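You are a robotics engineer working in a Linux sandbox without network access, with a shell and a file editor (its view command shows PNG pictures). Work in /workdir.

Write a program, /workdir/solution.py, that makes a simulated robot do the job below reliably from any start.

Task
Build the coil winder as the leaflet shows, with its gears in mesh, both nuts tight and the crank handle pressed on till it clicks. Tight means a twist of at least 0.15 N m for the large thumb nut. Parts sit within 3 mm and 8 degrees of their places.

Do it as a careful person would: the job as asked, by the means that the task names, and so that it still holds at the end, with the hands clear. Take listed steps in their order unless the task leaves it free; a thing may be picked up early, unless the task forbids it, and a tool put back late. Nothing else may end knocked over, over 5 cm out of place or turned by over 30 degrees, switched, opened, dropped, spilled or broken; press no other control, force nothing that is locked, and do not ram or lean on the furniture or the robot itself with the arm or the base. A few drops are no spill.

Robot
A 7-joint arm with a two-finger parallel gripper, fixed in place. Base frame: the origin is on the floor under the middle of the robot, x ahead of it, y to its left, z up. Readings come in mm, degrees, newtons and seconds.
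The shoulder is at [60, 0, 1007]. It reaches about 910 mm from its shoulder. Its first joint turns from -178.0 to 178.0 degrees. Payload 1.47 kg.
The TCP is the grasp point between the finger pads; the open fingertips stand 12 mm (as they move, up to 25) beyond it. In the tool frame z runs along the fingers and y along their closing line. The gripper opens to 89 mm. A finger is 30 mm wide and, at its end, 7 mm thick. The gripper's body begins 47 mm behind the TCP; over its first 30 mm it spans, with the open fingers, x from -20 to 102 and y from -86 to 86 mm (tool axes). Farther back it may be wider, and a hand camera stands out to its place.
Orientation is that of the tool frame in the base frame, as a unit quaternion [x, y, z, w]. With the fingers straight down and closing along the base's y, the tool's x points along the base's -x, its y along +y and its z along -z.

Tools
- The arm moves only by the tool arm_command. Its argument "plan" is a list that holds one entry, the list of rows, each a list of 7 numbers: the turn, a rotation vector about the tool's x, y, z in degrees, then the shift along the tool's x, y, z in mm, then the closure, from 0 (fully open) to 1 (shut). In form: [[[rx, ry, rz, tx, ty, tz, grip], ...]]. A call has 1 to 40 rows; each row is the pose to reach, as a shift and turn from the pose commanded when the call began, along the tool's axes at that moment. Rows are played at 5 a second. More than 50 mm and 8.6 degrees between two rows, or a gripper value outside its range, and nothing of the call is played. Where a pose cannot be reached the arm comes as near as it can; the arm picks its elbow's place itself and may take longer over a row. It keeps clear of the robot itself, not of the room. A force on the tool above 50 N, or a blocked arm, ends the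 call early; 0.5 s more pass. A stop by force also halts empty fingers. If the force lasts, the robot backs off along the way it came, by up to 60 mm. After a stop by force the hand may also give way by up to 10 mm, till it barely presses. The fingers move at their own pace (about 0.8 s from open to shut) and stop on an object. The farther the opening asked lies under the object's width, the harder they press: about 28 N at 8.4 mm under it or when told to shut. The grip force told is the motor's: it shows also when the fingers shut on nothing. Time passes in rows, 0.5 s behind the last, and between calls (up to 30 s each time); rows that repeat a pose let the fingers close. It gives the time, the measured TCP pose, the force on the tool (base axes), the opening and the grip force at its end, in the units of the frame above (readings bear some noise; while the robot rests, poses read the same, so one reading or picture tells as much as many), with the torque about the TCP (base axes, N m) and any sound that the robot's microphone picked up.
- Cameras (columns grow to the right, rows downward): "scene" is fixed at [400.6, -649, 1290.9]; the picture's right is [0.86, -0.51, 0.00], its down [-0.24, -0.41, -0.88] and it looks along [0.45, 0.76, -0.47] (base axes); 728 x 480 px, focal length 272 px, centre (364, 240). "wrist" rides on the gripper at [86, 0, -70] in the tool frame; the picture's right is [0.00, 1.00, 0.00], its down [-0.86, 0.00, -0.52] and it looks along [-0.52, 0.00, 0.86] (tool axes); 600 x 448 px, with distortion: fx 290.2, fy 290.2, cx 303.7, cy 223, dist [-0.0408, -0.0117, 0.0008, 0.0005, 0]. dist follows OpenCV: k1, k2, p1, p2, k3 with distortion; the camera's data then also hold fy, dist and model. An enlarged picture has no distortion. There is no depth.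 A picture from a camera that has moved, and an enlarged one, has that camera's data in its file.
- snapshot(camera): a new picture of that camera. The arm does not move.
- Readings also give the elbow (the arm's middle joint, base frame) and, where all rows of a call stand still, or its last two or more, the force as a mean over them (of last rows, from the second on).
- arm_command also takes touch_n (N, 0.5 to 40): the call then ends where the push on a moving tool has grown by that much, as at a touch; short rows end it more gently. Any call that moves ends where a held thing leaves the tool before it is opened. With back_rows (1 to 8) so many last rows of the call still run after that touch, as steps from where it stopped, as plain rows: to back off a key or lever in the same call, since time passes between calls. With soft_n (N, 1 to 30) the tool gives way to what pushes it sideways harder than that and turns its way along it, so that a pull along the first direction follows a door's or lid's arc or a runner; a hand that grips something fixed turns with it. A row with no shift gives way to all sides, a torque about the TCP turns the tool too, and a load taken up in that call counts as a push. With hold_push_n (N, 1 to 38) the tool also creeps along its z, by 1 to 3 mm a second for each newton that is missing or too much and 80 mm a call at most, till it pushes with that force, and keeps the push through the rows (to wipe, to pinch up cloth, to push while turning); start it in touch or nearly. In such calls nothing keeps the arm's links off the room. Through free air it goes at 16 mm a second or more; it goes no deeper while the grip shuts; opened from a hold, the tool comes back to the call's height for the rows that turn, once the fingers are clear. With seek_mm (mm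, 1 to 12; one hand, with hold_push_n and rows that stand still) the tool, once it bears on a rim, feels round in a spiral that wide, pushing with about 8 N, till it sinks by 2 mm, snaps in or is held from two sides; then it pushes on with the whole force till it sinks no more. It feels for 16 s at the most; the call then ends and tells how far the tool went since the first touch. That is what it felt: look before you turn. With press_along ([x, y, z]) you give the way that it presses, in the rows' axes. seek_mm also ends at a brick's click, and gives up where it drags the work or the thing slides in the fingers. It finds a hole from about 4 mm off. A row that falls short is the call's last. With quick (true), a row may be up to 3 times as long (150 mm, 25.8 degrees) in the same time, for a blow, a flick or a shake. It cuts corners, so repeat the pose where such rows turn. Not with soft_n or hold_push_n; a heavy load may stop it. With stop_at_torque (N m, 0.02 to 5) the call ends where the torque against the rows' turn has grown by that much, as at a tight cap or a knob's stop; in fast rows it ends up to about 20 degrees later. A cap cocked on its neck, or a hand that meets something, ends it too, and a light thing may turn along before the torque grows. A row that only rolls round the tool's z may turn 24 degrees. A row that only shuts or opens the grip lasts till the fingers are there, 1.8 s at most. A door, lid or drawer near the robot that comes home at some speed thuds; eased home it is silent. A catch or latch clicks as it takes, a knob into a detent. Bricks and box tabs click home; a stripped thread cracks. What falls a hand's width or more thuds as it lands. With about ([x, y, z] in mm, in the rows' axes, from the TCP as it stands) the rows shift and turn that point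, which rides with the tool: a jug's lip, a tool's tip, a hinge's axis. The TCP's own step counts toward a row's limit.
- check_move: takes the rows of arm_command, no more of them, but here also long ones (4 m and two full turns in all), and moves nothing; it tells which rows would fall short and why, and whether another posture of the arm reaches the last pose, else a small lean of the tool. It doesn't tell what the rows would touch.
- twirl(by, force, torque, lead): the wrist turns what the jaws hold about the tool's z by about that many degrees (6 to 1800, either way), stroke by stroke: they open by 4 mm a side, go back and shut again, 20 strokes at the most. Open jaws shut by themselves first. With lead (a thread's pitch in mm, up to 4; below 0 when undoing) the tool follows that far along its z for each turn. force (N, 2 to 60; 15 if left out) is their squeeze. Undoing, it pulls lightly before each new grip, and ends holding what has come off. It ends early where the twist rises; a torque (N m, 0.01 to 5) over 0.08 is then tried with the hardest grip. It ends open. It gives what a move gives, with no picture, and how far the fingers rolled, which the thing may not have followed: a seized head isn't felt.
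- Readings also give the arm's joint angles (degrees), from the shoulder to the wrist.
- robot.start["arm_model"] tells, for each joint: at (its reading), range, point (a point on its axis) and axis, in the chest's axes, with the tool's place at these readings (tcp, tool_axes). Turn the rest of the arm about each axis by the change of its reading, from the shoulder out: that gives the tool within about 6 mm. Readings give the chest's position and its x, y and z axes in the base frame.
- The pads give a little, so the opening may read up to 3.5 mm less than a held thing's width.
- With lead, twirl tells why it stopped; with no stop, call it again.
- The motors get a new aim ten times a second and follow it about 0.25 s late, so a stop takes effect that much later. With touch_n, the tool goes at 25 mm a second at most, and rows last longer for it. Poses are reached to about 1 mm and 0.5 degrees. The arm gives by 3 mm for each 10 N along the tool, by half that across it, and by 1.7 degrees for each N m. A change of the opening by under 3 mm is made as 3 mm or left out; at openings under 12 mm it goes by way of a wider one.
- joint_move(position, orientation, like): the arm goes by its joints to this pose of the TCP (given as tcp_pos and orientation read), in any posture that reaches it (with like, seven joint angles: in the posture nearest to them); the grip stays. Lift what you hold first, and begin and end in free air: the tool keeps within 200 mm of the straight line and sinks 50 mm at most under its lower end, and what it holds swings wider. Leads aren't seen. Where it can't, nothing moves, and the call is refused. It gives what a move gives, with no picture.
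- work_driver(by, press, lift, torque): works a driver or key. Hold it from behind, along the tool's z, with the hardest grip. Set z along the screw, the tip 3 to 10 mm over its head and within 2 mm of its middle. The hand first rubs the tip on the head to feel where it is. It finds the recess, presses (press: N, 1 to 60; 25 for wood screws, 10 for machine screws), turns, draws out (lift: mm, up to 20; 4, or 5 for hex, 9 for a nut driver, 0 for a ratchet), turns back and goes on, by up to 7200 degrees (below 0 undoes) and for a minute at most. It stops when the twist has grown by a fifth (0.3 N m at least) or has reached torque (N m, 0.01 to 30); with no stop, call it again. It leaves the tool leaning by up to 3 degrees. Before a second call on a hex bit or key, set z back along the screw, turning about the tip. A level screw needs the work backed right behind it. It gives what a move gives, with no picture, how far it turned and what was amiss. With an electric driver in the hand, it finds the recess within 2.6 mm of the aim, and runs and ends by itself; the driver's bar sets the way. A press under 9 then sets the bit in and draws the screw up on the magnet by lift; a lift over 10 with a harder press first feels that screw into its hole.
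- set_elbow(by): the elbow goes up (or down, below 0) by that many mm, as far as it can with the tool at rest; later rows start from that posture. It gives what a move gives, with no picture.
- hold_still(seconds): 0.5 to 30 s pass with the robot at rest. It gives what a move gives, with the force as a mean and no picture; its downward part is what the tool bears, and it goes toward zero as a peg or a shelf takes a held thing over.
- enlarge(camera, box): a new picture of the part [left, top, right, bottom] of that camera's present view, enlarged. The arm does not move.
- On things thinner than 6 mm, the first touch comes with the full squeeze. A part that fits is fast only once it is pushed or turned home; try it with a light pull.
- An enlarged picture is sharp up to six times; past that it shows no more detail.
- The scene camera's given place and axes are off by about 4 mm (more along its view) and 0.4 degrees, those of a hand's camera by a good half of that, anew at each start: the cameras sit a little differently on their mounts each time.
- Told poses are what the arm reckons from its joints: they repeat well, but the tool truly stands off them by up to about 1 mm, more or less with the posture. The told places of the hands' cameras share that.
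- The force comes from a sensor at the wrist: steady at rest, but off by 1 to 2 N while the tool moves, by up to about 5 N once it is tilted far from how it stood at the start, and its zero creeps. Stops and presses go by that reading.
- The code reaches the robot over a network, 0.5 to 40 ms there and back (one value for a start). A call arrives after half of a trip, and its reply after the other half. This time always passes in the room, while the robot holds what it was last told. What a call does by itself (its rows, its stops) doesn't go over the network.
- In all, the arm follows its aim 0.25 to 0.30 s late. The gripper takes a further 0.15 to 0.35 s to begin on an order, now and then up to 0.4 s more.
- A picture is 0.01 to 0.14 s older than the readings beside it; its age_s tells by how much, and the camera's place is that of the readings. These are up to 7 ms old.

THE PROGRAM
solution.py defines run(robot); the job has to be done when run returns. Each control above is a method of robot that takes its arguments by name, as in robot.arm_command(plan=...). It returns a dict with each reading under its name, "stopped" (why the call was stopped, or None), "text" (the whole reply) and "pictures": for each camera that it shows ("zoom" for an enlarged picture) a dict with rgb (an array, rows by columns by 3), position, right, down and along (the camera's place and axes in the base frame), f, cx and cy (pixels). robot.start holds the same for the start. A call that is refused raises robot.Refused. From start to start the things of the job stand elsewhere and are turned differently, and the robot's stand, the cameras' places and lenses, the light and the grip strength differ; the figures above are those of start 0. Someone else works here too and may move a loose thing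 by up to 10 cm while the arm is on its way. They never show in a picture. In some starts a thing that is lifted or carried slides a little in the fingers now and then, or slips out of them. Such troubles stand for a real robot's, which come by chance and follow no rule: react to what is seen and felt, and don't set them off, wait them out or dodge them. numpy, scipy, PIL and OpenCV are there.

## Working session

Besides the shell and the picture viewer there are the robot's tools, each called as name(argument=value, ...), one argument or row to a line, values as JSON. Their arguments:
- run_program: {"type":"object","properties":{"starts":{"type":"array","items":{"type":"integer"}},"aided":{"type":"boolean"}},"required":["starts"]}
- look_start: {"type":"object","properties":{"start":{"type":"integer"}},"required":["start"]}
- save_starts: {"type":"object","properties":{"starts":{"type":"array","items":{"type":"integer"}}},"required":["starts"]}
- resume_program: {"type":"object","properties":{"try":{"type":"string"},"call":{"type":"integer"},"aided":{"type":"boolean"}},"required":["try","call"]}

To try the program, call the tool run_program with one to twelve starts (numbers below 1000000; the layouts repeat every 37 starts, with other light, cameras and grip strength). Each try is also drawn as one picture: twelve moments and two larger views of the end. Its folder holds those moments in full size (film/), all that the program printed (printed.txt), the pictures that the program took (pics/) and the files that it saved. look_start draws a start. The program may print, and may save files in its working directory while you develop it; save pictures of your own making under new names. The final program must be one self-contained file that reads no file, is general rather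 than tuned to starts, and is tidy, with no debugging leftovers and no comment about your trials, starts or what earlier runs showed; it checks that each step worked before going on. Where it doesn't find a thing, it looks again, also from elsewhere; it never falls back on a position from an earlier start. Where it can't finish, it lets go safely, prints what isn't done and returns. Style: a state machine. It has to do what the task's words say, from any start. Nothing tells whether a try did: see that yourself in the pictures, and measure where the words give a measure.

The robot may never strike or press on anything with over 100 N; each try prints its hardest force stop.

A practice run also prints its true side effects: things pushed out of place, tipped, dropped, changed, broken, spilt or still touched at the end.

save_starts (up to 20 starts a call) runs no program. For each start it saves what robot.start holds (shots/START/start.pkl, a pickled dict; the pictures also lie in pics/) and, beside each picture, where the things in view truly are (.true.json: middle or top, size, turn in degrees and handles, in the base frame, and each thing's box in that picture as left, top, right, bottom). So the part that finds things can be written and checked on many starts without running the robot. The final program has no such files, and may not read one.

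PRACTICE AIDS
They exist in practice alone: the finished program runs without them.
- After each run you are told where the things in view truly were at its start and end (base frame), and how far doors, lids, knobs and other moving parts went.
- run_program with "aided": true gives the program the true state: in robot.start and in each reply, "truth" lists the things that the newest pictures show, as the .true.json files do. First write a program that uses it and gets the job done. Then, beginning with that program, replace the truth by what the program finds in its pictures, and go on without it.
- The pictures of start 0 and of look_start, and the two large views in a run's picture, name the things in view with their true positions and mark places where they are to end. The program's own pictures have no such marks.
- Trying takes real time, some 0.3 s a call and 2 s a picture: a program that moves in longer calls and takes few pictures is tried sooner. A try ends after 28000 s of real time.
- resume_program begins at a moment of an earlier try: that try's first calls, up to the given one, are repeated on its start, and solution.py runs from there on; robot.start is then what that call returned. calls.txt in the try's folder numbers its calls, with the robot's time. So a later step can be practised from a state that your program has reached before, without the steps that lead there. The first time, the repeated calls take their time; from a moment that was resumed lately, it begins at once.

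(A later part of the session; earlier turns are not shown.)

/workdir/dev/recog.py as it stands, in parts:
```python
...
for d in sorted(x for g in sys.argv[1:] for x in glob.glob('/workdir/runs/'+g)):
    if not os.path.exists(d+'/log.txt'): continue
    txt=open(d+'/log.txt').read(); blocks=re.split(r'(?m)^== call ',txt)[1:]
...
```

```bash
cd /workdir && cat src/60_job.py
```

```text
# ---------------------------------------------------------------- the job

SURVEY = ((470, -10, 15), (470, 35, 15), (470, 80, 15), (660, 88, 20), (660, 58, 20), (660, 25, 20), (660, -10, 20))
MOST_SETBACKS, MOST_PICKS, MOST_SURVEYS = 9, 8, 3  # for each step
RECOGNISED = 0.56  # the quality of fit from which a loose thing is taken to be the part
SEATED = 1.4  # how far over its seat a part may seem to be when it bears on it


def survey_pose(radius, azimuth, lean):
    return hand_at(SHOULDER + radius * direction(azimuth) + 38 * UP, 0, lean)


class Job:
    """A state machine: each state is a method that returns the next one, or None at the end."""

    def __init__(self, robot):
        self.robot, self.arm, self.room = robot, Arm(robot), Room()
        self.base_lost = False
        self.begin(STEPS[0])

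    def begin(self, step):
        self.step = step
        self.part = None  # the pose in which the step's part was found
        self.grasp = None
        self.held = None  # the part's pose in the tool frame
        self.seat = None  # the pose that the part is to have
        self.hold = None  # the tool's pose on the part
        self.looks = 0  # how often the part is still to be looked for at its place, if it is missed
        self.tight = False
        self.rejected = []  # where patches proved not to be the part
        self.setbacks = self.picks = self.surveys = self.attempts = self.presses = 0

    def advance(self, state):
        try:
            return state()
        except (Setback, self.robot.Refused) as trouble:
            print(f'setback: {trouble}'[:90])
            say(f'SETBACK {trouble}')
            self.setbacks += 1
            if state in (self.give_up, self.retire):
                return self.retire if state == self.give_up else None
            return self.recover if self.setbacks <= MOST_SETBACKS else self.give_up

    # ------------------------------------------------------------ moving

    @property
    def kind(self):
        return self.step.kind

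    def outline(self):
        """Points of the hand and of what it holds, in the tool frame."""
        points = hand_points(round(self.arm.opening))[0]
        return points if self.held is None else np.r_[points, apply(self.held, self.kind.hull)]

    def stand_high(self):
        """Takes the arm up, and into its usual posture."""
        arm, room = self.arm, self.room
        high = shifted(arm.tool, (1090 - arm.tool[2, 3]) * UP)
        arm.move(room.cleared(high, self.outline(), 0) if room.wall else high)
        arm.jump(shifted(survey_pose(*SURVEY[0]), 45 * UP), (-10, 0, 0, 110, 0, 55, 0))

    def go(self, goal):
        """Travels over the things on the bench to goal."""
        if self.arm.flipped:
            self.stand_high()
        self.arm.follow(*self.room.route(self.arm.aim, goal, self.outline()))
        self.arm.lift_elbow()

    def handiest(self, poses, costs):
        """The one of these poses at which the held part is best put down."""
        costs = costs + self.room.cost(poses @ inverse(self.held), self.grasp.opening)
        if not np.isfinite(costs.min()):
            self.attempts += 3
            raise Setback(f'there is no way to put down the {self.kind.name} as it is held')
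        return poses[costs.argmin()]

    def any_rests(self):
        """Poses in which the held part, as it is, may be put on the bench, and their costs."""
        part = self.arm.tool @ self.held
        spots = [] if self.kind is PLATE else free_spots(self.room, self.kind, self.kind.middle(part))
        if not spots:
            return np.array([self.part]), np.zeros(1)
        return (np.concatenate([rests_at(self.kind, spot, part[:3, :3]) for spot, _ in spots]),
                np.repeat([cost for _, cost in spots], len(YAWS)))

    def put_down(self, rests):
        """Lowers the held part to the bench, by feel alone if it is not seen, lets go and rises."""
        arm, rest = self.arm, self.handiest(*rests)
        self.go(shifted(rest @ inverse(self.held), HOVER * UP))
        doubt = 7 if self.sees_held() else 24
        tool = rest @ inverse(self.held)
        if not arm.feel(shifted(tool, 7 * UP), 6, 5.0):
            arm.feel(shifted(tool, -doubt * UP), 2, 0.8)
        if arm.tool[2, 3] > tool[2, 3] + 2.5:
            arm.feel(shifted(tool, -7 * UP), 5, 0.8)
        arm.open_to(self.grasp.opening)
        self.held = None
        arm.rise(HOVER)

    def overlook_base(self):
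        """Goes high over the base, to another place each time."""
        middle, turns = self.room.base[:3, 3], self.setbacks + self.surveys
        back = (60 + 10 * (turns % 4)) * direction(heading(middle - SHOULDER) + (0, 40, -40)[turns % 3])
        self.go(self.room.cleared(hand_at(middle + 220 * UP - back, 0, 20), self.outline(), 0))

    def viewpoint(self, foot):
        """A tool pose at which the open hand would be about the part standing at foot, turned unlike it is now."""
        kind, room = self.kind, self.room
        tools = np.concatenate([around(foot, YAWS) @ standing_hold(kind, lean, kind.floor) for lean in (0, 15, 30, 45)])
        twist, lean = hand_angles(tools)
        costs = room.cost(tools, round(self.arm.opening)) + (lean / 20) ** 2
        costs += 2 * (np.abs(wrap(twist - hand_angles(self.arm.tool)[0])) < 40)
        return room.cleared(tools[costs.argmin()], self.outline(), room.ceiling())

    def lookout(self, seat):
        """A tool pose near seat from which the held part does not hide its place."""
        room, step, tool = self.room, self.step, seat @ inverse(self.held)
        probes = apply(seat, list(itertools.product((-12, 0, 12), (-12, 0, 12), (0, step.tip - step.seat))))
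        raised = shifted(tool, (room.ceiling() - seat[2, 3]) * UP)
        eye, back, options = MOUNT[:3, 3], inverse(self.held), [(99.0, raised)]
        for reach, angle in itertools.product((25, 40, 55, 70), range(0, 360, 30)):
            T = shifted(raised, reach * direction(angle))
            if stretch(T) < LONGEST + 4 and room.wall_clearance(apply(T, self.outline())).min() > 10:
                local = apply(inverse(T), probes)
                hidden = finger_shape(round(self.arm.opening)).hides(local, eye, 1.0)
                hidden |= step.kind.shape.hides(apply(back, local), apply(back, eye), 1.0)
                local = apply(inverse(MOUNT), local)
                hidden |= (np.abs(local[:, :2] / local[:, 2:]) > (0.95, 0.7)).any(1)
                options.append((10 * hidden.mean() + apart(apply(T, eye), seat[:3, 3]) / 80 + reach / 100, T))
        return min(options, key=lambda option: option[0])[1]

    # ------------------------------------------------------------ looking

    def load(self):
        return [] if self.held is None else [(self.kind.shape, self.arm.tool @ self.held)]

    def screens(self):
        """The step's part as it may hide the base: in the hand, or let go at its place."""
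        return self.load() or ([(self.kind.shape, self.seat)] if self.looks > 0 else [])

    def glance(self):
        """Looks at the bench, and renews the patches that are in good view; returns the view and its patches."""
        room, view = self.room, self.arm.view()
        others = room.things() + self.load()
        seen = find_blobs(view, room.wall, others)

        def in_view(blob):
            rim = blob.centre + np.array([(blob.length / 2 + 8) * direction(a) for a in range(0, 360, 45)])
            near = apart(blob.centre, view.eye) < 1.3 * (view.eye[2] - BENCH_Z)
            alone = all(b.distance(blob.centre) > 12 for b in seen
                        if b.colour not in (blob.colour, 'black') or b.colour == blob.colour and b.doubt > 2)
            return near and alone and view.inside(view.project(rim)).all() and view.unhidden(rim, others).all()

        room.blobs = merge_blobs(seen + [blob for blob in room.blobs if not in_view(blob)])
        return view, seen

    def candidates(self, blobs):
        """Those of the patches that may be the step's part, the likeliest first."""
        kind = self.kind

        def unlikeness(blob):
            astray = apart(blob.centre, self.room.base[:3, 3]) / 400 + 2 * (self.room.wall.gap(blob.centre) < 25)
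            return 2 * abs(math.log(blob.area / kind.area)) + astray

        def possible(blob):
            near = apart(blob.centre, self.room.base[:3, 3]) < 600 and apart(blob.centre, SHOULDER) < 900
            new = all(apart(blob.centre, place) > 15 for place in self.rejected)
            return near and new and blob.colour == kind.colour and 0.2 < blob.area / kind.area < 2.5

        return sorted(filter(possible, blobs), key=unlikeness)

    def measure_loose(self, view, blob):
        """Measures the step's part on the bench, about where the patch blob is."""
        kind, others, place = self.kind, self.room.things(), blob.centre
        if kind is PLATE:
            return fit_plate(view, blob, others)
        close = self.arm.zoom(place + kind.height / 2 * UP, kind.spots[0][1] + 8)
        fits = [fit_standing([close], kind, upright(place), others, 10, 1.0)]
        if kind.plain:
            fits += [fit_fallen(close, kind, place, tilt, others) for tilt in kind.tilts
                     if fits[0].quality < 0.8 or tilt == 180]
        fits = [fit for fit in fits if has_colour(view, kind, fit.T)] or [Fit(upright(place))]
        return max(fits, key=lambda fit: fit.quality - 0.08 * max(abs(kind.lowest(fit.T) - place[2]), 1))

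    def measure_all_round(self, place):
        """Measures the step's part near place by its outline from three sides."""
        arm, room, kind = self.arm, self.room, self.kind
        views, blobs = [], []
        for twist in (-120, 0, 120):
            self.go(room.cleared(hand_at(place + 110 * UP, twist, 0), self.outline(), room.ceiling()))
            views.append(arm.zoom(place + kind.height / 2 * UP, kind.spots[0][1] + 25))
            seen = self.candidates(find_blobs(views[-1], room.wall, room.alike(kind), place[2]))
            if not seen:
                return Fit(upright(place))
            blobs.append(min(seen, key=lambda blob: apart(blob.centre, place)))
        fit = fit_outlines(views, blobs, kind)
        say('outlines', fit.quality, kind.middle(fit.T), heading(fit.T[:3, 2]), tilt_of(fit.T), kind.lowest(fit.T))
        if tilt_of(fit.T) < 20:
            return fit_turned(views, kind, fit.T, (2, 2, 2, 4, 4, 4), room.things())
        return fit

    def edges_known(self):
        """Whether the part can be measured by its edges: how a fallen one is turned about its axis is not known."""
        return not self.kind.period or tilt_of(self.part) < 20

    def sees_held(self):
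        """Measures the part between the fingers; returns whether it is seen there."""
        if not self.edges_known():
            return True
        views = self.arm.zooms(self.kind, self.arm.tool @ self.held)
        fit = fit_held(views, self.kind, views[0].tool @ self.held)
        if fit.quality >= self.kind.good:
            self.held = self.kind.spun_like(inverse(views[0].tool) @ fit.T, self.held)
        return fit.quality >= self.kind.good

    def measure_held(self):
        if not self.sees_held():
            self.attempts += 1
            raise Setback(f'the {self.kind.name} is not seen between the fingers')

    def seen_on_base(self, fit, name):
        if fit.quality < 0.4:
            self.base_lost = True
            raise Setback(f'the {name} is not seen where it was')
        return fit.T

    def track_base(self, reach=8, turn_reach=3):
        """Measures the base anew, since it stands loose; returns the view."""
        room, view = self.room, self.arm.view()
        fit = fit_assembly(view, room.assembly(), room.base, self.screens(), reach, turn_reach)
        room.base = self.seen_on_base(fit, 'base')
        return view

    def measure_pins(self):
        """Measures the pins or studs that the held part is to go on."""
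        room, step = self.room, self.step
        places = (-STUD, 0, STUD) if step.kind is PLATE else (step.x,)
        views = [self.arm.zoom(apply(room.base, (x, 0, (step.seat + step.tip) / 2)), 28) for x in places]
        others = room.things()[1:] + self.load()
        T = search(views, BASE, [room.base], others, 0.5, *slides(3, 0.5))
        fit = refine(views, BASE, T, (1, 1, 0.2, 0.01, 0.01, 0.3 if step.kind is PLATE else 0.05), others, FINE)
        T = self.seen_on_base(fit, f'place of the {step.kind.name}')
        room.base = upright(T[:3, 3], yaw_of(T))

    def measure_mate(self):
        """Measures how the part's mate is turned and, if that carries it, where it is."""
        room, mate = self.room, self.step.mate
        kind, known, carries = mate.kind, room.fitted[mate], mate.x == self.step.x
        radius = 20 if carries and kind is not WHEEL else 34
        view = self.arm.zoom(apply(room.base @ known, (0, 0, kind.height - 6)), radius)
        fit = fit_standing([view], kind, room.base @ known, room.things(mate) + self.load(), 2, 0.2)
        T = self.seen_on_base(fit, kind.name)
        if carries:
            room.base = shifted(room.base, (T[:3, 3] - apply(room.base, known[:3, 3])) * (1, 1, 0))
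        room.fitted[mate] = upright(known[:3, 3], yaw_of(inverse(room.base) @ T))

    def over_seat(self):
        """How far the held part is above its seat."""
        return (self.arm.tool @ self.held)[2, 3] - self.seat[2, 3]

    # ------------------------------------------------------------ states: finding and fetching

    def survey(self):
        """Looks over the whole bench from high up, from other places each time."""
        arm, room = self.arm, self.room
        arm.grip = 0.0
        self.stand_high()
        views = []
        for radius, azimuth, lean in SURVEY:
            arm.move(survey_pose(radius - 25 * self.surveys, azimuth + (0, 12, -12)[self.surveys % 3], lean))
            views.append(arm.view())
        self.rejected, self.surveys = [] if self.surveys else self.rejected, self.surveys + 1
        room.wall = room.wall or find_wall(views)
        room.blobs = merge_blobs([blob for view in views for blob in find_blobs(view, room.wall, room.things())])
        return self.find_base if room.base is None else self.locate

    def find_base(self):
        """Measures the base, and with it how the camera sits on the hand."""
        arm, room = self.arm, self.room
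        for guess in base_guesses(room.blobs):
            middle = apply(guess, (0, 0, 20))
            tool = room.cleared(hand_at(middle + 90 * UP, 0, 0), np.array([135 * direction(a) for a in YAWS]), 0)
            over = max(0.0, stretch(tool) - LONGEST + 15)
            position = tool[:3, 3] - over * direction(heading(middle - SHOULDER))
            views = []
            for twist in (-110, 0, 110):
                self.go(hand_at(position, twist, 0))
                views.append(arm.zoom(middle, 65))
            correction, fit = calibrate(views, guess)
            if fit.quality > 0.6:
                arm.correction, room.base = correction, upright(fit.T[:3, 3], yaw_of(fit.T))
                return self.next_step
        return self.survey if self.surveys < MOST_SURVEYS else self.give_up

    def refind_base(self):
        """Looks for the base from high up, after it has been moved."""
        self.overlook_base()
        self.track_base(120, 40)
        self.base_lost = False
        return self.recover

    def next_step(self):
        left = [step for step in STEPS if step not in self.room.fitted]
        if not left:
            print('the coil winder is built')
            return self.retire
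        self.begin(left[0])
        return self.locate

    def locate(self):
        """Goes over the likeliest patch and measures the part there."""
        arm, room, kind = self.arm, self.room, self.kind
        blobs = self.candidates(room.loose())
        if not blobs:
            return self.give_up if self.surveys >= MOST_SURVEYS else self.search_base if self.picks else self.survey
        expected = blobs[0]
        arm.grip = 1 - (kind.width + PLAY) / FULL_OPENING
        grasp = direct_grasp(room, self.step, upright(expected.centre + 12 * UP * (kind is PLATE)))
        self.go(shifted(grasp.tool, HOVER * UP) if grasp.cost < 12 else self.viewpoint(expected.centre + HOVER * UP))
        view, seen = self.glance()
        near = [blob for blob in seen if blob.colour == kind.colour and blob.distance(expected.centre) < 20]
        fit = Fit(None)
        for blob in [b for b in self.candidates(near) if b.doubt < 2][:1] + [expected]:
            if fit.quality < RECOGNISED:
                fit = self.measure_loose(view, blob)
        if fit.quality < RECOGNISED and self.candidates(near) and kind.colour in HUES and kind is not PLATE:
            fit = self.measure_all_round(expected.centre)
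        if fit.quality < RECOGNISED:
            self.rejected.append(expected.centre)
            return self.locate
        self.part = fit.T
        return self.pick

    def search_base(self):
        """Looks whether the part has fallen onto the base, and measures it there."""
        room, kind = self.room, self.kind
        self.overlook_base()
        view = self.track_base()
        blobs = [blob for level in room.levels() for blob in find_blobs(view, room.wall, room.alike(kind), level)
                 if room.over_base(blob.centre)]
        for blob in self.candidates(blobs)[:4]:
            self.go(self.viewpoint(blob.centre + HOVER * UP))
            fit = self.measure_loose(self.arm.view(), blob)
            if fit.quality < RECOGNISED and kind.colour in HUES and kind is not PLATE:
                fit = self.measure_all_round(blob.centre)
            if fit.quality >= RECOGNISED:
                self.part = fit.T
                return self.pick
        return self.survey

    def pick(self):
        """Takes the part and lifts it."""
        arm, room, kind = self.arm, self.room, self.kind
        self.picks, self.attempts, self.presses = self.picks + 1, 0, 0
        if self.picks > MOST_PICKS:
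            return self.give_up
        grasp = self.grasp = choose_grasp(room, self.step, self.part)
        if grasp.tool is None:
            self.rejected.append(self.part[:3, 3])
            raise Setback(f'there is no way to take the {kind.name}')
        say('grasp', round(grasp.cost, 1), hand_angles(grasp.tool), grasp.rests is not None, tilt_of(self.part))
        arm.grip = 1 - grasp.opening / FULL_OPENING
        self.go(shifted(grasp.tool, HOVER * UP))
        if arm.feel(grasp.tool, 6, 5.0):
            room.snags.append(grasp.tool)
            raise Setback(f'the fingers met something on their way to the {kind.name}')
        arm.settle(grasp.tool)
        held = inverse(arm.tool) @ self.part
        if self.edges_known():
            views = arm.zooms(kind, self.part)
            slant = 2 if tilt_of(self.part) > 1 else 0.01
            fit = refine(views, kind.shape, self.part, (1, 1, 1, slant, slant, 2 if kind.period else slant), (), FINE)
            if fit.quality < 0.7 * kind.good:
                raise Setback(f'the {kind.name} is no longer there')
            held = kind.spun_like(inverse(views[0].tool) @ fit.T, held)
        arm.shut()
        if not -4.5 < arm.opening - grasp.width < 2:
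            raise Setback(f'the fingers did not close on the {kind.name}')
        self.held = shifted(held, (0, -kind.middle(held)[1], 0))
        room.blobs = [b for b in room.blobs if b.colour != kind.colour or b.distance(kind.middle(self.part)) > 3]
        self.rejected += [blob.centre for blob in self.candidates(room.loose())]
        arm.rise(HOVER)
        self.measure_held()
        return self.aim if grasp.rests is None else self.set_down

    def set_down(self):
        """Puts the part on a free spot, to take it anew."""
        self.put_down(self.grasp.rests)
        self.glance()
        return self.locate

    # ------------------------------------------------------------ states: fitting

    def aim(self):
        """Brings the part to just over its place."""
        arm, room, step = self.arm, self.room, self.step
        seat = self.handiest(*room.seats(step))
        if step.kind is NUT:
            tools, cost = stroke(room, seat[:3, 3], inverse(self.held))
            seat = tools[0] @ self.held if np.isfinite(cost) else seat
        self.seat, self.hold, self.looks = seat, inverse(self.held), 1
        self.go(self.lookout(seat))
        self.measure_held()
        self.track_base()
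        if not step.mate or step.mate.x != step.x:
            self.measure_pins()
        if step.mate:
            self.measure_mate()
        self.seat = room.seat_like(step, seat)
        tool = self.seat @ inverse(self.held)
        arm.move(shifted(tool, (arm.aim[2, 3] - tool[2, 3]) * UP), shifted(tool, (step.tip - step.seat + 7) * UP))
        self.measure_held()
        self.hold = inverse(self.held)
        arm.settle(shifted(self.seat @ self.hold, (step.tip - step.seat + 2) * UP))
        return self.insert

    def insert(self):
        """Lowers the part onto its seat; a nut as far as its thread, the handle as far as it goes lightly."""
        arm = self.arm
        slack = {NUT: 6.2, HANDLE: 5.0}.get(self.kind, SEATED)
        arm.clicked = False
        self.attempts += 1
        for tries, newtons in enumerate((4.5, 11, 11, 14)):
            if tries > 1:
                arm.seek(10, 2)
            arm.feel(shifted(arm.aim, -(self.over_seat() + 1 + newtons / 3) * UP), newtons, 1.5 if tries == 0 else 1.0)
            say('left', self.over_seat())
            if self.over_seat() > slack:
                self.measure_held()
            if self.over_seat() < slack:
                return self.screw if self.kind is NUT else self.release
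        raise Setback(f'the {self.kind.name} stops {self.over_seat():.1f} mm over its seat')

    def screw(self):
        """Runs the nut down its stud, stroke by stroke, until it is tight."""
        arm, turned, height = self.arm, 0.0, 1.0
        tools = stroke(self.room, self.seat[:3, 3], self.hold)[0]
        if len(tools) < 5:
            raise Setback('there is no room to turn the nut')

        def reached():
            return int(np.argmax([np.trace(T[:3, :3].T @ arm.tool[:3, :3]) for T in tools]))

        if self.held is None:
            self.go(shifted(tools[0], 45 * UP))
            arm.feel(shifted(tools[0], height * UP), 6, 3.0)
            arm.shut()
        else:
            height = self.over_seat() - 0.5
        while turned < 9 * 360:
            first = reached()
            sinking = np.linspace(height, height - 7.5 * (len(tools) - first) / 360 - 0.4, len(tools) - first)
            arm.play([shifted(T, z * UP) for T, z in zip(tools[first:], sinking)], stop_at_torque=0.12)
            turned += max(7.5 * (reached() - first), 60)
            arm.open_to(release_opening(NUT))
            self.held, height = None, 1.0
            arm.play([shifted(T, height * UP) for T in [*tools[reached()::-3], tools[0], tools[0]]], quick=True)
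            if self.tighten(7.5 * (len(tools) - 1)):
                return self.release
        raise Setback('the nut does not come tight')

    def tighten(self, sweep):
        """Grips the nut and turns it in small steps while it resists; returns whether it bore the twist wanted."""
        arm, zero, twists = self.arm, self.arm.twist, []
        arm.shut()
        if arm.opening < NUT.width - 5:
            raise Setback('the nut is not between the fingers')
        while len(twists) < 3 or max(twists[-3:]) > 0.05 and len(twists) < min(sweep, 100) // 3:
            arm.play([spun(arm.aim, -3.0, self.seat[:3, 3])])
            twists.append(arm.twist - zero)
            if twists[-1] > 0.235:
                break
        say('twists', np.array(twists))
        self.tight = max(twists) > 0.18
        return self.tight

    def release(self):
        self.arm.open_to(release_opening(self.kind))
        self.held, self.looks = None, 3
        self.arm.rise(45)
        return self.check

    def inspect(self):
        """Takes the camera to the part's place."""
        self.go(self.viewpoint(self.seat[:3, 3] + 45 * UP))
        return self.check

    def check(self):
        """Looks whether the part is at its place, and how high."""
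        arm, room, step, kind = self.arm, self.room, self.step, self.kind
        room.fitted.pop(step, None)
        self.track_base()
        seat = room.seat_like(step, self.seat)
        axle = apply(room.base, (step.x, 0, 0))
        seats = [spun(seat, turned, axle) for turned in ((0, -6, 6, -12, 12, -18, 18) if kind is HANDLE else (0,))]
        fit = fit_on_pin(arm.zooms(kind, seat), kind, seats, step.tip - step.seat, room.things())
        over = fit.T[2, 3] - seat[2, 3]
        say('over', over)
        if fit.quality < kind.good:
            self.looks -= 1
            raise Setback(f'the {kind.name} is not seen at its place')
        seat = self.seat = shifted(fit.T, -over * UP) if kind is HANDLE else seat
        if kind is NUT and not self.tight and over < 5.5:
            return self.screw
        if over > (5.5 if kind is HANDLE else 2.6) or self.presses > 1 and not arm.clicked:
            self.part = upright(fit.T[:3, 3], yaw_of(fit.T))
            return self.pick
        room.fitted[step] = upright(apply(inverse(room.base), seat[:3, 3]), yaw_of(inverse(room.base) @ fit.T))
        return self.press if kind is HANDLE and not arm.clicked else self.next_step

    def press(self):
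        """Presses on the handle with the shut fingertips, harder and harder until it clicks."""
        arm, tool = self.arm, pressing_pose(self.room, apply(self.seat, (0, 0, HANDLE.height)))
        arm.grip, self.presses = 1.0, self.presses + 1
        self.go(shifted(tool, 22 * UP))
        zero, pushed = arm.force[2], np.zeros(3)
        if not arm.feel(shifted(tool, -9 * UP), 4, 1.5):
            raise Setback('the handle is not felt on its pin')
        while not arm.clicked and arm.force[2] - zero < 47 and pushed[2] > -70:
            step = np.r_[tool[:2, 3] - arm.tool[:2, 3], -3.5]
            if arm.play([shifted(arm.aim, step * k / 4) for k in (1, 2, 3, 4, 4)]):
                break
            pushed += step
            say('press', arm.force, arm.tool[:3, 3] - tool[:3, 3])
        arm.move(shifted(arm.aim, -pushed), shifted(arm.aim, 35 * UP - pushed), mm=15.0)
        if not arm.clicked:
            raise Setback('the handle does not click')
        arm.open_to(release_opening(HANDLE))
        return self.check

    # ------------------------------------------------------------ states: when things go wrong, and the end

    def recover(self):
        """Backs off after a setback, and decides how to go on."""
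        arm, room = self.arm, self.room
        if self.held is not None and arm.opening < self.grasp.width - 6:
            self.held = None
        if self.held is None:
            arm.open_to(max(arm.opening, self.grasp.width + SNUG_PLAY if self.grasp else 0))
        arm.rise(max(0.0, room.ceiling() - apply(arm.tool, self.outline())[:, 2].min()))
        if room.base is None:
            return self.survey
        if self.base_lost:
            return self.refind_base
        if self.held is not None:
            if self.attempts >= 3:
                self.grasp.rests, self.looks = self.any_rests(), 0
            return self.aim if self.grasp.rests is None else self.set_down
        self.robot.hold_still(seconds=2)
        self.glance()
        return self.inspect if self.looks > 0 else self.locate

    def give_up(self):
        """Says what is left undone, and puts down what is held."""
        print('not done:', '; '.join(step.name for step in STEPS[STEPS.index(self.step):]))
        if self.held is not None:
            self.put_down(self.any_rests())
        return self.retire

    def retire(self):
        """Takes the hand well clear of the work."""
        arm = self.arm
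        arm.open_to(arm.opening + 6)
        self.held = None
        arm.rise(30)
        if self.room.base is not None:
            self.overlook_base()


def run(robot):
    job = Job(robot)
    state = job.survey
    while state:
        state = job.advance(state)
```

run_program(
  starts=[124,125,126,127,128,129,130,148],
  aided=true,
)

```text
start 124: the program ran to its end; ended at 841 s after 411 calls; force stops 0; side effects: none; picture: runs/033_start124/film.png
truly, at the start (base frame, mm): winder base middle [628.0, 270.0, 755.0], turned 100.0 degrees; orange crank gear middle [468.0, 242.0, 752.0], turned 10.0 degrees; teal double gear middle [537.0, 459.0, 741.0], turned -85.0 degrees; yellow spindle gear middle [443.0, 499.0, 746.0], turned -173.0 degrees; walnut top plate middle [664.0, -43.0, 745.0], turned -94.0 degrees; white pillar middle [515.0, 316.0, 743.0], turned 31.0 degrees; white pillar middle [504.0, 178.0, 743.0], turned 15.0 degrees; red hand wheel middle [513.0, 94.0, 743.0], turned -33.0 degrees; blue bobbin middle [483.0, 12.0, 746.0], turned 166.0 degrees; large thumb nut middle [549.0, -2.0, 737.0], turned 85.0 degrees; large thumb nut middle [560.0, -154.0, 737.0], turned -101.0 degrees; black crank handle middle [435.0, -132.0, 739.0], turned 167.0 degrees
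truly, at the end (base frame, mm): winder base middle [628.0, 270.0, 755.0], turned 100.0 degrees; orange crank gear middle [635.0, 232.0, 766.0], turned 35.0 degrees; teal double gear middle [628.0, 270.0, 754.0], turned -179.0 degrees; purple riser middle [621.0, 308.0, 750.0], turned -41.0 degrees; yellow spindle gear middle [539.0, 325.0, 741.0], turned 163.0 degrees; walnut top plate middle [664.0, -43.0, 745.0], turned -94.0 degrees; white pillar middle [514.0, 316.0, 743.0], turned 28.0 degrees; white pillar middle [504.0, 178.0, 743.0], turned 15.0 degrees; red hand wheel middle [513.0, 94.0, 743.0], turned -33.0 degrees; blue bobbin middle [483.0, 12.0, 746.0], turned 166.0 degrees; large thumb nut middle [549.0, -2.0, 737.0], turned 85.0 degrees; large thumb nut middle [560.0, -154.0, 737.0], turned -101.0 degrees; black crank handle middle [435.0, -132.0, 739.0], turned 167.0 degrees; winder leaflet middle [819.0, 440.0, 863.0], turned -90.0 degrees; plate rest middle [664.0, -43.0, 736.0], turned -94.0 degrees; turntable leaflet middle [821.0, 15.0, 863.0], turned 90.0 degrees

start 125: the program ran to its end; ended at 820 s after 470 calls; force stops 0; side effects: none; picture: runs/033_start125/film.png
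truly, at the start (base frame, mm): winder base middle [695.0, 281.0, 755.0], turned -96.0 degrees; orange crank gear middle [597.0, 454.0, 752.0], turned -127.0 degrees; teal double gear middle [548.0, 630.0, 741.0], turned 36.0 degrees; purple riser middle [527.0, 354.0, 736.0], turned 39.0 degrees; yellow spindle gear middle [653.0, 596.0, 746.0], turned -4.0 degrees; walnut top plate middle [717.0, 45.0, 745.0], turned -94.0 degrees; white pillar middle [510.0, 160.0, 743.0], turned 159.0 degrees; white pillar middle [474.0, 425.0, 743.0], turned 101.0 degrees; red hand wheel middle [568.0, -17.0, 743.0], turned -32.0 degrees; blue bobbin middle [566.0, 122.0, 746.0], turned -162.0 degrees; large thumb nut middle [481.0, 281.0, 737.0], turned 123.0 degrees; large thumb nut middle [694.0, 456.0, 737.0], turned -72.0 degrees; black crank handle middle [453.0, 123.0, 739.0], turned -180.0 degrees
truly, at the end (base frame, mm): winder base middle [695.0, 281.0, 755.0], turned -96.0 degrees; orange crank gear middle [699.0, 320.0, 766.0], turned -96.0 degrees; teal double gear middle [695.0, 281.0, 754.0], turned 52.0 degrees; yellow spindle gear middle [691.0, 243.0, 772.0], turned 1.0 degrees; walnut top plate middle [695.0, 282.0, 771.0], turned -96.0 degrees; white pillar middle [705.0, 369.0, 755.0], turned 125.0 degrees; red hand wheel middle [768.0, 260.0, 739.0], turned 117.0 degrees; blue bobbin middle [566.0, 122.0, 746.0], turned -162.0 degrees; large thumb nut middle [525.0, 361.0, 737.0], turned -116.0 degrees; large thumb nut middle [766.0, 406.0, 740.0], turned -33.0 degrees; black crank handle middle [453.0, 123.0, 739.0], turned -180.0 degrees; winder leaflet middle [872.0, 498.0, 863.0], turned -92.0 degrees; plate rest middle [717.0, 45.0, 736.0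], turned -94.0 degrees; turntable leaflet middle [871.0, 65.0, 863.0], turned 90.0 degrees

start 126: the program ran to its end; ended at 1140 s after 676 calls; force stops 0; side effects: none; picture: runs/033_start126/film.png
truly, at the start (base frame, mm): winder base middle [547.0, 370.0, 755.0], turned -130.0 degrees; orange crank gear middle [613.0, 548.0, 752.0], turned 112.0 degrees; teal double gear middle [603.0, 645.0, 741.0], turned -46.0 degrees; purple riser middle [375.0, 406.0, 736.0], turned 121.0 degrees; yellow spindle gear middle [384.0, 599.0, 746.0], turned -84.0 degrees; walnut top plate middle [582.0, 67.0, 745.0], turned -84.0 degrees; white pillar middle [459.0, 531.0, 743.0], turned -84.0 degrees; white pillar middle [491.0, 605.0, 743.0], turned -77.0 degrees; red hand wheel middle [392.0, -57.0, 743.0], turned -150.0 degrees; blue bobbin middle [446.0, 77.0, 746.0], turned -51.0 degrees; large thumb nut middle [396.0, 353.0, 737.0], turned -12.0 degrees; large thumb nut middle [445.0, 141.0, 737.0], turned -93.0 degrees; black crank handle middle [381.0, 28.0, 739.0], turned 7.0 degrees; nylon standoff middle [420.0, -205.0, 736.0], turned -90.0 degrees; red fuse middle [539.0, -170.0, 747.0], turned -90.0 degrees; nylon standoff middle [420.0, -250.0, 736.0], turned -90.0 degrees
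truly, at the end (base frame, mm): winder base middle [547.0, 370.0, 755.0], turned -130.0 degrees; orange crank gear middle [572.0, 399.0, 766.0], turned 50.0 degrees; teal double gear middle [547.0, 370.0, 754.0], turned -12.0 degrees; yellow spindle gear middle [523.0, 340.0, 772.0], turned -120.0 degrees; walnut top plate middle [548.0, 370.0, 771.0], turned -130.0 degrees; white pillar middle [491.0, 302.0, 755.0], turned -96.0 degrees; red hand wheel middle [572.0, 399.0, 789.0], turned 50.0 degrees; blue bobbin middle [523.0, 340.0, 792.0], turned -60.0 degrees; large thumb nut middle [511.0, 491.0, 737.0], turned -16.0 degrees; large thumb nut middle [445.0, 141.0, 737.0], turned -93.0 degrees; black crank handle middle [550.0, 212.0, 743.0], turned -133.0 degrees; plate rest middle [583.0, 67.0, 736.0], turned -84.0 degrees; winder leaflet middle [769.0, 540.0, 863.0], turned -90.0 degrees; turntable leaflet middle [771.0, 115.0, 863.0], turned 90.0 degrees

start 127: the program ran to its end; ended at 938 s after 579 calls; force stops 0; side effects: none; picture: runs/033_start127/film.png
truly, at the start (base frame, mm): winder base middle [612.0, 288.0, 755.0], turned -98.0 degrees; orange crank gear middle [448.0, 574.0, 752.0], turned 155.0 degrees; teal double gear middle [640.0, 572.0, 741.0], turned 88.0 degrees; purple riser middle [441.0, 218.0, 736.0], turned 149.0 degrees; yellow spindle gear middle [470.0, 472.0, 746.0], turned -43.0 degrees; walnut top plate middle [629.0, -50.0, 745.0], turned -91.0 degrees; white pillar middle [644.0, 124.0, 743.0], turned 27.0 degrees; white pillar middle [449.0, 423.0, 743.0], turned -32.0 degrees; red hand wheel middle [549.0, 67.0, 743.0], turned -112.0 degrees; blue bobbin middle [429.0, 10.0, 746.0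], turned 136.0 degrees; large thumb nut middle [511.0, 284.0, 737.0], turned 159.0 degrees; large thumb nut middle [501.0, -29.0, 737.0], turned -178.0 degrees; black crank handle middle [532.0, -126.0, 739.0], turned -134.0 degrees; plate rest middle [629.0, -50.0, 736.0], turned -91.0 degrees; red fuse middle [589.0, -270.0, 747.0], turned -90.0 degrees; nylon standoff middle [470.0, -305.0, 736.0], turned -90.0 degrees
truly, at the end (base frame, mm): winder base middle [611.0, 288.0, 755.0], turned -98.0 degrees; orange crank gear middle [617.0, 326.0, 766.0], turned 150.0 degrees; teal double gear middle [611.0, 288.0, 754.0], turned -35.0 degrees; yellow spindle gear middle [606.0, 250.0, 772.0], turned -115.0 degrees; walnut top plate middle [629.0, -50.0, 745.0], turned -91.0 degrees; white pillar middle [624.0, 376.0, 755.0], turned 84.0 degrees; white pillar middle [582.0, 259.0, 755.0], turned 18.0 degrees; red hand wheel middle [549.0, 67.0, 743.0], turned -112.0 degrees; blue bobbin middle [429.0, 10.0, 746.0], turned 136.0 degrees; large thumb nut middle [511.0, 284.0, 737.0], turned 159.0 degrees; large thumb nut middle [501.0, -29.0, 737.0], turned -178.0 degrees; black crank handle middle [532.0, -126.0, 739.0], turned -134.0 degrees; winder leaflet middle [819.0, 440.0, 863.0], turned -90.0 degrees; plate rest middle [629.0, -50.0, 736.0], turned -91.0 degrees; turntable leaflet middle [821.0, 15.0, 863.0], turned 90.0 degrees

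start 128: the program ran to its end; ended at 346 s after 194 calls; force stops 0; side effects: none; picture: runs/033_start128/film.png
truly, at the start (base frame, mm): winder base middle [547.0, 190.0, 755.0], turned 19.0 degrees; orange crank gear middle [503.0, 522.0, 752.0], turned -174.0 degrees; teal double gear middle [608.0, 599.0, 741.0], turned 178.0 degrees; purple riser middle [584.0, 365.0, 736.0], turned -143.0 degrees; yellow spindle gear middle [602.0, 492.0, 746.0], turned -38.0 degrees; walnut top plate middle [672.0, -42.0, 745.0], turned -82.0 degrees; white pillar middle [410.0, 411.0, 743.0], turned -79.0 degrees; white pillar middle [676.0, 321.0, 743.0], turned 139.0 degrees; red hand wheel middle [444.0, 349.0, 743.0], turned -78.0 degrees; blue bobbin middle [601.0, 34.0, 746.0], turned -91.0 degrees; large thumb nut middle [527.0, 9.0, 737.0], turned -154.0 degrees; large thumb nut middle [575.0, -21.0, 737.0], turned 20.0 degrees; black crank handle middle [536.0, 68.0, 739.0], turned 107.0 degrees; plate rest middle [672.0, -42.0, 736.0], turned -82.0 degrees; red fuse middle [589.0, -270.0, 747.0], turned -90.0 degrees; nylon standoff middle [470.0, -305.0, 736.0], turned -90.0 degrees
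truly, at the end (base frame, mm): winder base middle [547.0, 190.0, 755.0], turned 19.0 degrees; orange crank gear middle [511.0, 178.0, 766.0], turned 139.0 degrees; teal double gear middle [608.0, 599.0, 741.0], turned 178.0 degrees; purple riser middle [527.0, 194.0, 760.0], turned 54.0 degrees; yellow spindle gear middle [602.0, 492.0, 746.0], turned -38.0 degrees; walnut top plate middle [672.0, -42.0, 745.0], turned -82.0 degrees; white pillar middle [410.0, 411.0, 743.0], turned -79.0 degrees; white pillar middle [676.0, 321.0, 743.0], turned 139.0 degrees; red hand wheel middle [444.0, 349.0, 743.0], turned -78.0 degrees; blue bobbin middle [601.0, 34.0, 746.0], turned -91.0 degrees; large thumb nut middle [527.0, 9.0, 737.0], turned -154.0 degrees; large thumb nut middle [575.0, -21.0, 737.0], turned 20.0 degrees; black crank handle middle [536.0, 68.0, 739.0], turned 107.0 degrees; plate rest middle [672.0, -42.0, 736.0], turned -82.0 degrees; turntable leaflet middle [821.0, 15.0, 863.0], turned 90.0 degrees

start 129: the program ran to its end; ended at 2093 s after 1128 calls; force stops 0; side effects: none; picture: runs/033_start129/film.png
truly, at the start (base frame, mm): winder base middle [494.0, 397.0, 755.0], turned -34.0 degrees; orange crank gear middle [250.0, 434.0, 752.0], turned -70.0 degrees; teal double gear middle [325.0, 643.0, 741.0], turned 177.0 degrees; purple riser middle [214.0, 491.0, 736.0], turned -165.0 degrees; yellow spindle gear middle [303.0, 541.0, 746.0], turned -155.0 degrees; walnut top plate middle [725.0, 291.0, 745.0], turned -42.0 degrees; white pillar middle [351.0, 458.0, 743.0], turned -143.0 degrees; white pillar middle [376.0, 527.0, 743.0], turned 169.0 degrees; red hand wheel middle [542.0, 168.0, 743.0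], turned 91.0 degrees; blue bobbin middle [458.0, 259.0, 746.0], turned 10.0 degrees; large thumb nut middle [333.0, 406.0, 737.0], turned -51.0 degrees; large thumb nut middle [714.0, 84.0, 737.0], turned 137.0 degrees; black crank handle middle [710.0, 150.0, 739.0], turned 56.0 degrees; winder leaflet middle [500.0, 705.0, 863.0], turned -44.0 degrees
truly, at the end (base frame, mm): winder base middle [494.0, 397.0, 755.0], turned -34.0 degrees; orange crank gear middle [462.0, 418.0, 766.0], turned 23.0 degrees; teal double gear middle [494.0, 396.0, 754.0], turned -103.0 degrees; yellow spindle gear middle [526.0, 375.0, 772.0], turned 60.0 degrees; walnut top plate middle [494.0, 397.0, 771.0], turned -34.0 degrees; red hand wheel middle [463.0, 418.0, 789.0], turned 143.0 degrees; blue bobbin middle [613.0, 455.0, 746.0], turned -44.0 degrees; large thumb nut middle [432.0, 328.0, 737.0], turned 160.0 degrees; large thumb nut middle [714.0, 84.0, 737.0], turned 137.0 degrees; black crank handle middle [710.0, 150.0, 739.0], turned 56.0 degrees; winder leaflet middle [500.0, 705.0, 863.0], turned -44.0 degrees; plate rest middle [725.0, 291.0, 736.0], turned -42.0 degrees; turntable leaflet middle [818.0, 415.0, 863.0], turned 135.0 degrees

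start 130: the program ran to its end; ended at 1298 s after 670 calls; force stops 0; side effects: none; picture: runs/033_start130/film.png
truly, at the start (base frame, mm): winder base middle [627.0, 260.0, 755.0], turned -83.0 degrees; orange crank gear middle [539.0, 553.0, 752.0], turned 90.0 degrees; teal double gear middle [551.0, 451.0, 741.0], turned 26.0 degrees; purple riser middle [593.0, 521.0, 736.0], turned 50.0 degrees; yellow spindle gear middle [436.0, 333.0, 746.0], turned -120.0 degrees; walnut top plate middle [657.0, 3.0, 745.0], turned -88.0 degrees; white pillar middle [528.0, 200.0, 743.0], turned 130.0 degrees; white pillar middle [429.0, 593.0, 743.0], turned -129.0 degrees; red hand wheel middle [489.0, 135.0, 743.0], turned 96.0 degrees; blue bobbin middle [426.0, 36.0, 746.0], turned 76.0 degrees; large thumb nut middle [584.0, -51.0, 737.0], turned -79.0 degrees; large thumb nut middle [523.0, 299.0, 737.0], turned -4.0 degrees; black crank handle middle [478.0, 216.0, 739.0], turned -101.0 degrees
truly, at the end (base frame, mm): winder base middle [627.0, 260.0, 755.0], turned -83.0 degrees; orange crank gear middle [622.0, 298.0, 766.0], turned 157.0 degrees; teal double gear middle [626.0, 260.0, 754.0], turned 118.0 degrees; yellow spindle gear middle [631.0, 222.0, 772.0], turned -66.0 degrees; walnut top plate middle [626.0, 260.0, 771.0], turned 97.0 degrees; red hand wheel middle [622.0, 298.0, 789.0], turned 97.0 degrees; blue bobbin middle [676.0, 250.0, 754.0], turned -25.0 degrees; large thumb nut middle [584.0, -51.0, 737.0], turned -79.0 degrees; large thumb nut middle [507.0, 398.0, 737.0], turned 111.0 degrees; black crank handle middle [478.0, 216.0, 739.0], turned -101.0 degrees; winder leaflet middle [812.0, 445.0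, 863.0], turned -89.0 degrees; plate rest middle [657.0, 3.0, 736.0], turned -88.0 degrees; turntable leaflet middle [821.0, 15.0, 863.0], turned 90.0 degrees

start 148: the program ran to its end; ended at 1143 s after 679 calls; force stops 0; side effects: cw handle on the floor; picture: runs/033_start148/film.png
truly, at the start (base frame, mm): winder base middle [541.0, 340.0, 755.0], turned -95.0 degrees; orange crank gear middle [422.0, 670.0, 752.0], turned 165.0 degrees; teal double gear middle [399.0, 553.0, 741.0], turned -129.0 degrees; purple riser middle [455.0, 275.0, 736.0], turned -110.0 degrees; yellow spindle gear middle [490.0, 525.0, 746.0], turned -139.0 degrees; walnut top plate middle [597.0, 82.0, 745.0], turned -97.0 degrees; white pillar middle [452.0, 204.0, 743.0], turned -170.0 degrees; white pillar middle [635.0, 557.0, 743.0], turned -35.0 degrees; red hand wheel middle [427.0, 393.0, 743.0], turned -80.0 degrees; blue bobbin middle [372.0, 97.0, 746.0], turned -13.0 degrees; large thumb nut middle [552.0, 492.0, 737.0], turned 25.0 degrees; large thumb nut middle [480.0, 30.0, 737.0], turned -6.0 degrees; black crank handle middle [495.0, 167.0, 739.0], turned -103.0 degrees
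truly, at the end (base frame, mm): winder base middle [539.0, 340.0, 755.0], turned -94.0 degrees; orange crank gear middle [542.0, 378.0, 766.0], turned 145.0 degrees; teal double gear middle [539.0, 340.0, 754.0], turned -107.0 degrees; yellow spindle gear middle [536.0, 302.0, 772.0], turned -130.0 degrees; walnut top plate middle [540.0, 340.0, 771.0], turned -94.0 degrees; red hand wheel middle [542.0, 378.0, 789.0], turned 82.0 degrees; blue bobbin middle [536.0, 302.0, 792.0], turned 50.0 degrees; large thumb nut middle [507.0, 502.0, 737.0], turned 114.0 degrees; large thumb nut middle [480.0, 30.0, 737.0], turned -6.0 degrees; black crank handle middle [-130.0, 347.0, 9.0], turned -81.0 degrees; plate rest middle [597.0, 82.0, 736.0], turned -97.0 degrees; turntable leaflet middle [771.0, 115.0, 863.0], turned 90.0 degrees; winder leaflet middle [769.0, 540.0, 863.0], turned -90.0 degrees
```

```bash
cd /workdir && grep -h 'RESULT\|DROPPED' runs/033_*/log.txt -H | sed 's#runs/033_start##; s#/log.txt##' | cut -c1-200
```

```text
124:DROPPED riser [-16.   4.   0.] ([12.0, 21.0, 18.0], 180)
124:RESULT ok riser ([12.0, 21.0, 18.0], 180) setbacks 2 secs 34
124:DROPPED riser [ 97. -42.   0.] ([97.0, -41.0, 18.0], 180)
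124:RESULT ok riser ([97.0, -41.0, 18.0], 180) setbacks 2 secs 32
124:DROPPED teal gear [-47.   6.  -0.] ([-93.0, 65.0, 18.0], 164)
124:RESULT ok teal gear ([-93.0, 65.0, 18.0], 164) setbacks 2 secs 157
124:DROPPED teal gear [15. 27.  0.] ([14.0, 28.0, 23.0], 0)
124:RESULT ok teal gear ([14.0, 28.0, 23.0], 0) setbacks 2 secs 34
124:DROPPED yellow gear [54. 13.  0.] ([70.0, 79.0, 11.0], 107)
124:RESULT FAILED yellow gear ([70.0, 79.0, 11.0], 107) setbacks 9 dropped 495.0 ([70.0, 78.0, 11.0], 107)
125:DROPPED nut [-100.   -9.    0.] ([-101.0, -10.0, 50.0], 0)
125:RESULT ok nut ([-101.0, -10.0, 50.0], 0) setbacks 2 secs 61
125:DROPPED nut [-100.   12.    0.] ([-130.0, 57.0, 10.0], 40)
125:RESULT ok nut ([-130.0, 57.0, 10.0], 40) setbacks 3 secs 164
125:DROPPED wheel [ 1. 26. -0.] ([14.0, 76.0, 9.0], 166)
125:RESULT FAILED wheel ([14.0, 76.0, 9.0], 166) setbacks 2 dropped 602.5 ([14.0, 76.0, 9.0], 166)
126:DROPPED nut [-100.  -23.   -0.] ([-100.0, -91.0, 7.0], 0)
126:RESULT ok nut ([-100.0, -91.0, 7.0], 0) setbacks 2 secs 28
126:DROPPED nut [-100.  -39.    0.] ([-101.0, -38.0, 19.0], 0)
126:RESULT ok nut ([-101.0, -38.0, 19.0], 0) setbacks 2 secs 36
126:DROPPED wheel [15.  5.  0.] ([13.0, 5.0, 64.0], 17)
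126:RESULT ok wheel ([13.0, 5.0, 64.0], 17) setbacks 2 secs 101
126:DROPPED wheel [16. -0.  0.] ([6.0, 1.0, 64.0], 15)
126:RESULT ok wheel ([6.0, 1.0, 64.0], 15) setbacks 2 secs 89
126:DROPPED bobbin [ 40. -11.   0.] ([27.0, -167.0, 16.0], 0)
126:RESULT ok bobbin ([27.0, -167.0, 16.0], 0) setbacks 2 secs 25
126:DROPPED bobbin [54. 42.  0.] ([54.0, 95.0, 19.0], 90)
126:RESULT ok bobbin ([54.0, 95.0, 19.0], 90) setbacks 2 secs 69
126:DROPPED handle [-43. -29.   0.] ([-9.0, -178.0, 9.0], 87)
126:RESULT ok handle ([-9.0, -178.0, 9.0], 87) setbacks 2 secs 62
126:DROPPED handle [18. 36.  0.] ([17.0, 36.0, 25.0], 0)
126:RESULT ok handle ([17.0, 36.0, 25.0], 0) setbacks 2 secs 151
127:DROPPED riser [ 78. -20.   0.] ([141.0, -31.0, 6.0], 180)
127:RESULT ok riser ([141.0, -31.0, 6.0], 180) setbacks 2 secs 28
127:DROPPED riser [49. 41.  0.] ([49.0, 37.0, 18.0], 180)
127:RESULT ok riser ([49.0, 37.0, 18.0], 180) setbacks 2 secs 33
127:DROPPED teal gear [ 48. -18.   0.] ([49.0, -18.0, 29.0], 41)
127:RESULT ok teal gear ([49.0, -18.0, 29.0], 41) setbacks 2 secs 83
127:DROPPED teal gear [-15. -32.   0.] ([-24.0, -63.0, 16.0], 28)
127:RESULT ok teal gear ([-24.0, -63.0, 16.0], 28) setbacks 2 secs 84
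127:DROPPED yellow gear [62. -7.  0.] ([61.0, -8.0, 28.0], 0)
127:RESULT ok yellow gear ([61.0, -8.0, 28.0], 0) setbacks 2 secs 30
127:DROPPED yellow gear [68.  7.  0.] ([67.0, 6.0, 28.0], 0)
127:RESULT ok yellow gear ([67.0, 6.0, 28.0], 0) setbacks 2 secs 30
127:DROPPED pillar [-100.   -7.   -0.] ([-99.0, -9.0, 25.0], 0)
127:RESULT ok pillar ([-99.0, -9.0, 25.0], 0) setbacks 2 secs 41
127:DROPPED pillar [-38.  12.   0.] ([-38.0, 78.0, 9.0], 90)
127:RESULT ok pillar ([-38.0, 78.0, 9.0], 90) setbacks 2 secs 102
127:DROPPED pillar [ 63. -23.   0.] ([63.0, -23.0, 25.0], 0)
127:RESULT ok pillar ([63.0, -23.0, 25.0], 0) setbacks 2 secs 30
127:DROPPED pillar [ 32. -27.   0.] ([33.0, -27.0, 25.0], 0)
127:RESULT FAILED pillar ([33.0, -27.0, 25.0], 0) setbacks 2 dropped 770.0 ([34.0, -26.0, 25.0], 0)
128:DROPPED riser [16. 36.  0.] ([22.0, 55.0, 8.0], 90)
128:RESULT ok riser ([22.0, 55.0, 8.0], 90) setbacks 2 secs 69
128:DROPPED riser [-18.  10.   0.] ([-18.0, 10.0, 30.0], 0)
128:RESULT FAILED riser ([-18.0, 10.0, 30.0], 0) setbacks 3 dropped 186.1 ([-18.0, 11.0, 30.0], 0)
129:DROPPED orange gear [-38.  31.   0.] ([-26.0, 70.0, 28.0], 15)
129:RESULT ok orange gear ([-26.0, 70.0, 28.0], 15) setbacks 2 secs 64
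129:DROPPED orange gear [-5. 23.  0.] ([-6.0, 35.0, 46.0], 39)
129:RESULT ok orange gear ([-6.0, 35.0, 46.0], 39) setbacks 2 secs 83
129:DROPPED riser [47. 28. -0.] ([48.0, 28.0, 18.0], 0)
129:RESULT ok riser ([48.0, 28.0, 18.0], 0) setbacks 2 secs 33
129:DROPPED riser [-20. -39.   0.] ([-11.0, -37.0, 20.0], 90)
129:RESULT ok riser ([-11.0, -37.0, 20.0], 90) setbacks 2 secs 64
129:DROPPED teal gear [-35.  28.  -0.] ([-28.0, 106.0, 11.0], 180)
129:RESULT ok teal gear ([-28.0, 106.0, 11.0], 180) setbacks 2 secs 80
129:DROPPED teal gear [16. 11.  0.] ([16.0, 16.0, 29.0], 40)
129:RESULT ok teal gear ([16.0, 16.0, 29.0], 40) setbacks 2 secs 85
129:DROPPED yellow gear [-6. 24.  0.] ([-7.0, 60.0, 21.0], 39)
129:RESULT ok yellow gear ([-7.0, 60.0, 21.0], 39) setbacks 2 secs 94
129:DROPPED yellow gear [64. 26.  0.] ([64.0, 26.0, 28.0], 0)
129:RESULT ok yellow gear ([64.0, 26.0, 28.0], 0) setbacks 2 secs 30
129:DROPPED pillar [-42. -28.   0.] ([-47.0, -113.0, 9.0], 90)
129:RESULT ok pillar ([-47.0, -113.0, 9.0], 90) setbacks 2 secs 58
129:DROPPED pillar [-54.  -6.   0.] ([-171.0, 42.0, 13.0], 0)
129:RESULT ok pillar ([-171.0, 42.0, 13.0], 0) setbacks 2 secs 114
129:DROPPED pillar [100.  35.   0.] ([101.0, 35.0, 25.0], 0)
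129:RESULT ok pillar ([101.0, 35.0, 25.0], 0) setbacks 2 secs 59
129:DROPPED pillar [ 62. -37.   0.] ([60.0, -36.0, 25.0], 0)
129:RESULT ok pillar ([60.0, -36.0, 25.0], 0) setbacks 2 secs 33
129:DROPPED nut [-55. -37.   0.] ([-90.0, -84.0, 7.0], 0)
129:RESULT ok nut ([-90.0, -84.0, 7.0], 0) setbacks 2 secs 29
129:DROPPED nut [-61. -18.   0.] ([-56.0, -95.0, 7.0], 0)
129:RESULT ok nut ([-56.0, -95.0, 7.0], 0) setbacks 2 secs 25
129:DROPPED wheel [-26. -18.   0.] ([-7.0, -86.0, 12.0], 154)
129:RESULT ok wheel ([-7.0, -86.0, 12.0], 154) setbacks 2 secs 376
129:DROPPED wheel [-45. -24.   0.] ([-54.0, -118.0, 7.0], 163)
129:RESULT ok wheel ([-54.0, -118.0, 7.0], 163) setbacks 2 secs 156
129:DROPPED bobbin [58. 27.  0.] ([66.0, 114.0, 16.0], 180)
129:RESULT FAILED bobbin ([66.0, 114.0, 16.0], 180) setbacks 5 dropped 1936.8 ([65.0, 114.0, 16.0], 180)
130:DROPPED nut [-96. -33.   0.] ([-98.0, -33.0, 19.0], 0)
130:RESULT ok nut ([-98.0, -33.0, 19.0], 0) setbacks 4 secs 96
130:DROPPED nut [-92. -18.   0.] ([-94.0, -92.0, 7.0], 0)
130:RESULT ok nut ([-94.0, -92.0, 7.0], 0) setbacks 2 secs 28
130:DROPPED wheel [-43.   5.   0.] ([-48.0, 33.0, 43.0], 60)
130:RESULT ok wheel ([-48.0, 33.0, 43.0], 60) setbacks 2 secs 102
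130:DROPPED wheel [-82.  36.   0.] ([-81.0, 75.0, 18.0], 9)
130:RESULT ok wheel ([-81.0, 75.0, 18.0], 9) setbacks 2 secs 264
130:DROPPED bobbin [-9. 30.  0.] ([14.0, 48.0, 24.0], 114)
130:RESULT FAILED bobbin ([14.0, 48.0, 24.0], 114) setbacks 2 dropped 952.9 ([15.0, 48.0, 24.0], 114)
148:DROPPED nut [-100.   18.    0.] ([-142.0, 34.0, 7.0], 0)
148:RESULT ok nut ([-142.0, 34.0, 7.0], 0) setbacks 2 secs 24
148:DROPPED nut [-100.   -6.   -0.] ([-100.0, -6.0, 50.0], 0)
148:RESULT ok nut ([-100.0, -6.0, 50.0], 0) setbacks 2 secs 64
148:DROPPED wheel [-96. -17.   0.] ([-125.0, -85.0, 7.0], 163)
148:RESULT ok wheel ([-125.0, -85.0, 7.0], 163) setbacks 2 secs 140
148:DROPPED wheel [-84.  -6.  -0.] ([13.0, -147.0, 7.0], 163)
148:RESULT ok wheel ([13.0, -147.0, 7.0], 163) setbacks 2 secs 82
148:DROPPED bobbin [  1. -34.   0.] ([78.0, -69.0, 19.0], 90)
148:RESULT ok bobbin ([78.0, -69.0, 19.0], 90) setbacks 2 secs 80
148:DROPPED bobbin [ 73. -18.   0.] ([79.0, -114.0, 16.0], 180)
148:RESULT ok bobbin ([79.0, -114.0, 16.0], 180) setbacks 2 secs 28
148:DROPPED handle [-64. -17.   0.] ([-131.0, -77.0, 9.0], 87)
148:RESULT FAILED handle ([-131.0, -77.0, 9.0], 87) setbacks 3 dropped 938.9 ([44.0, -669.0, -721.0], 87)
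```

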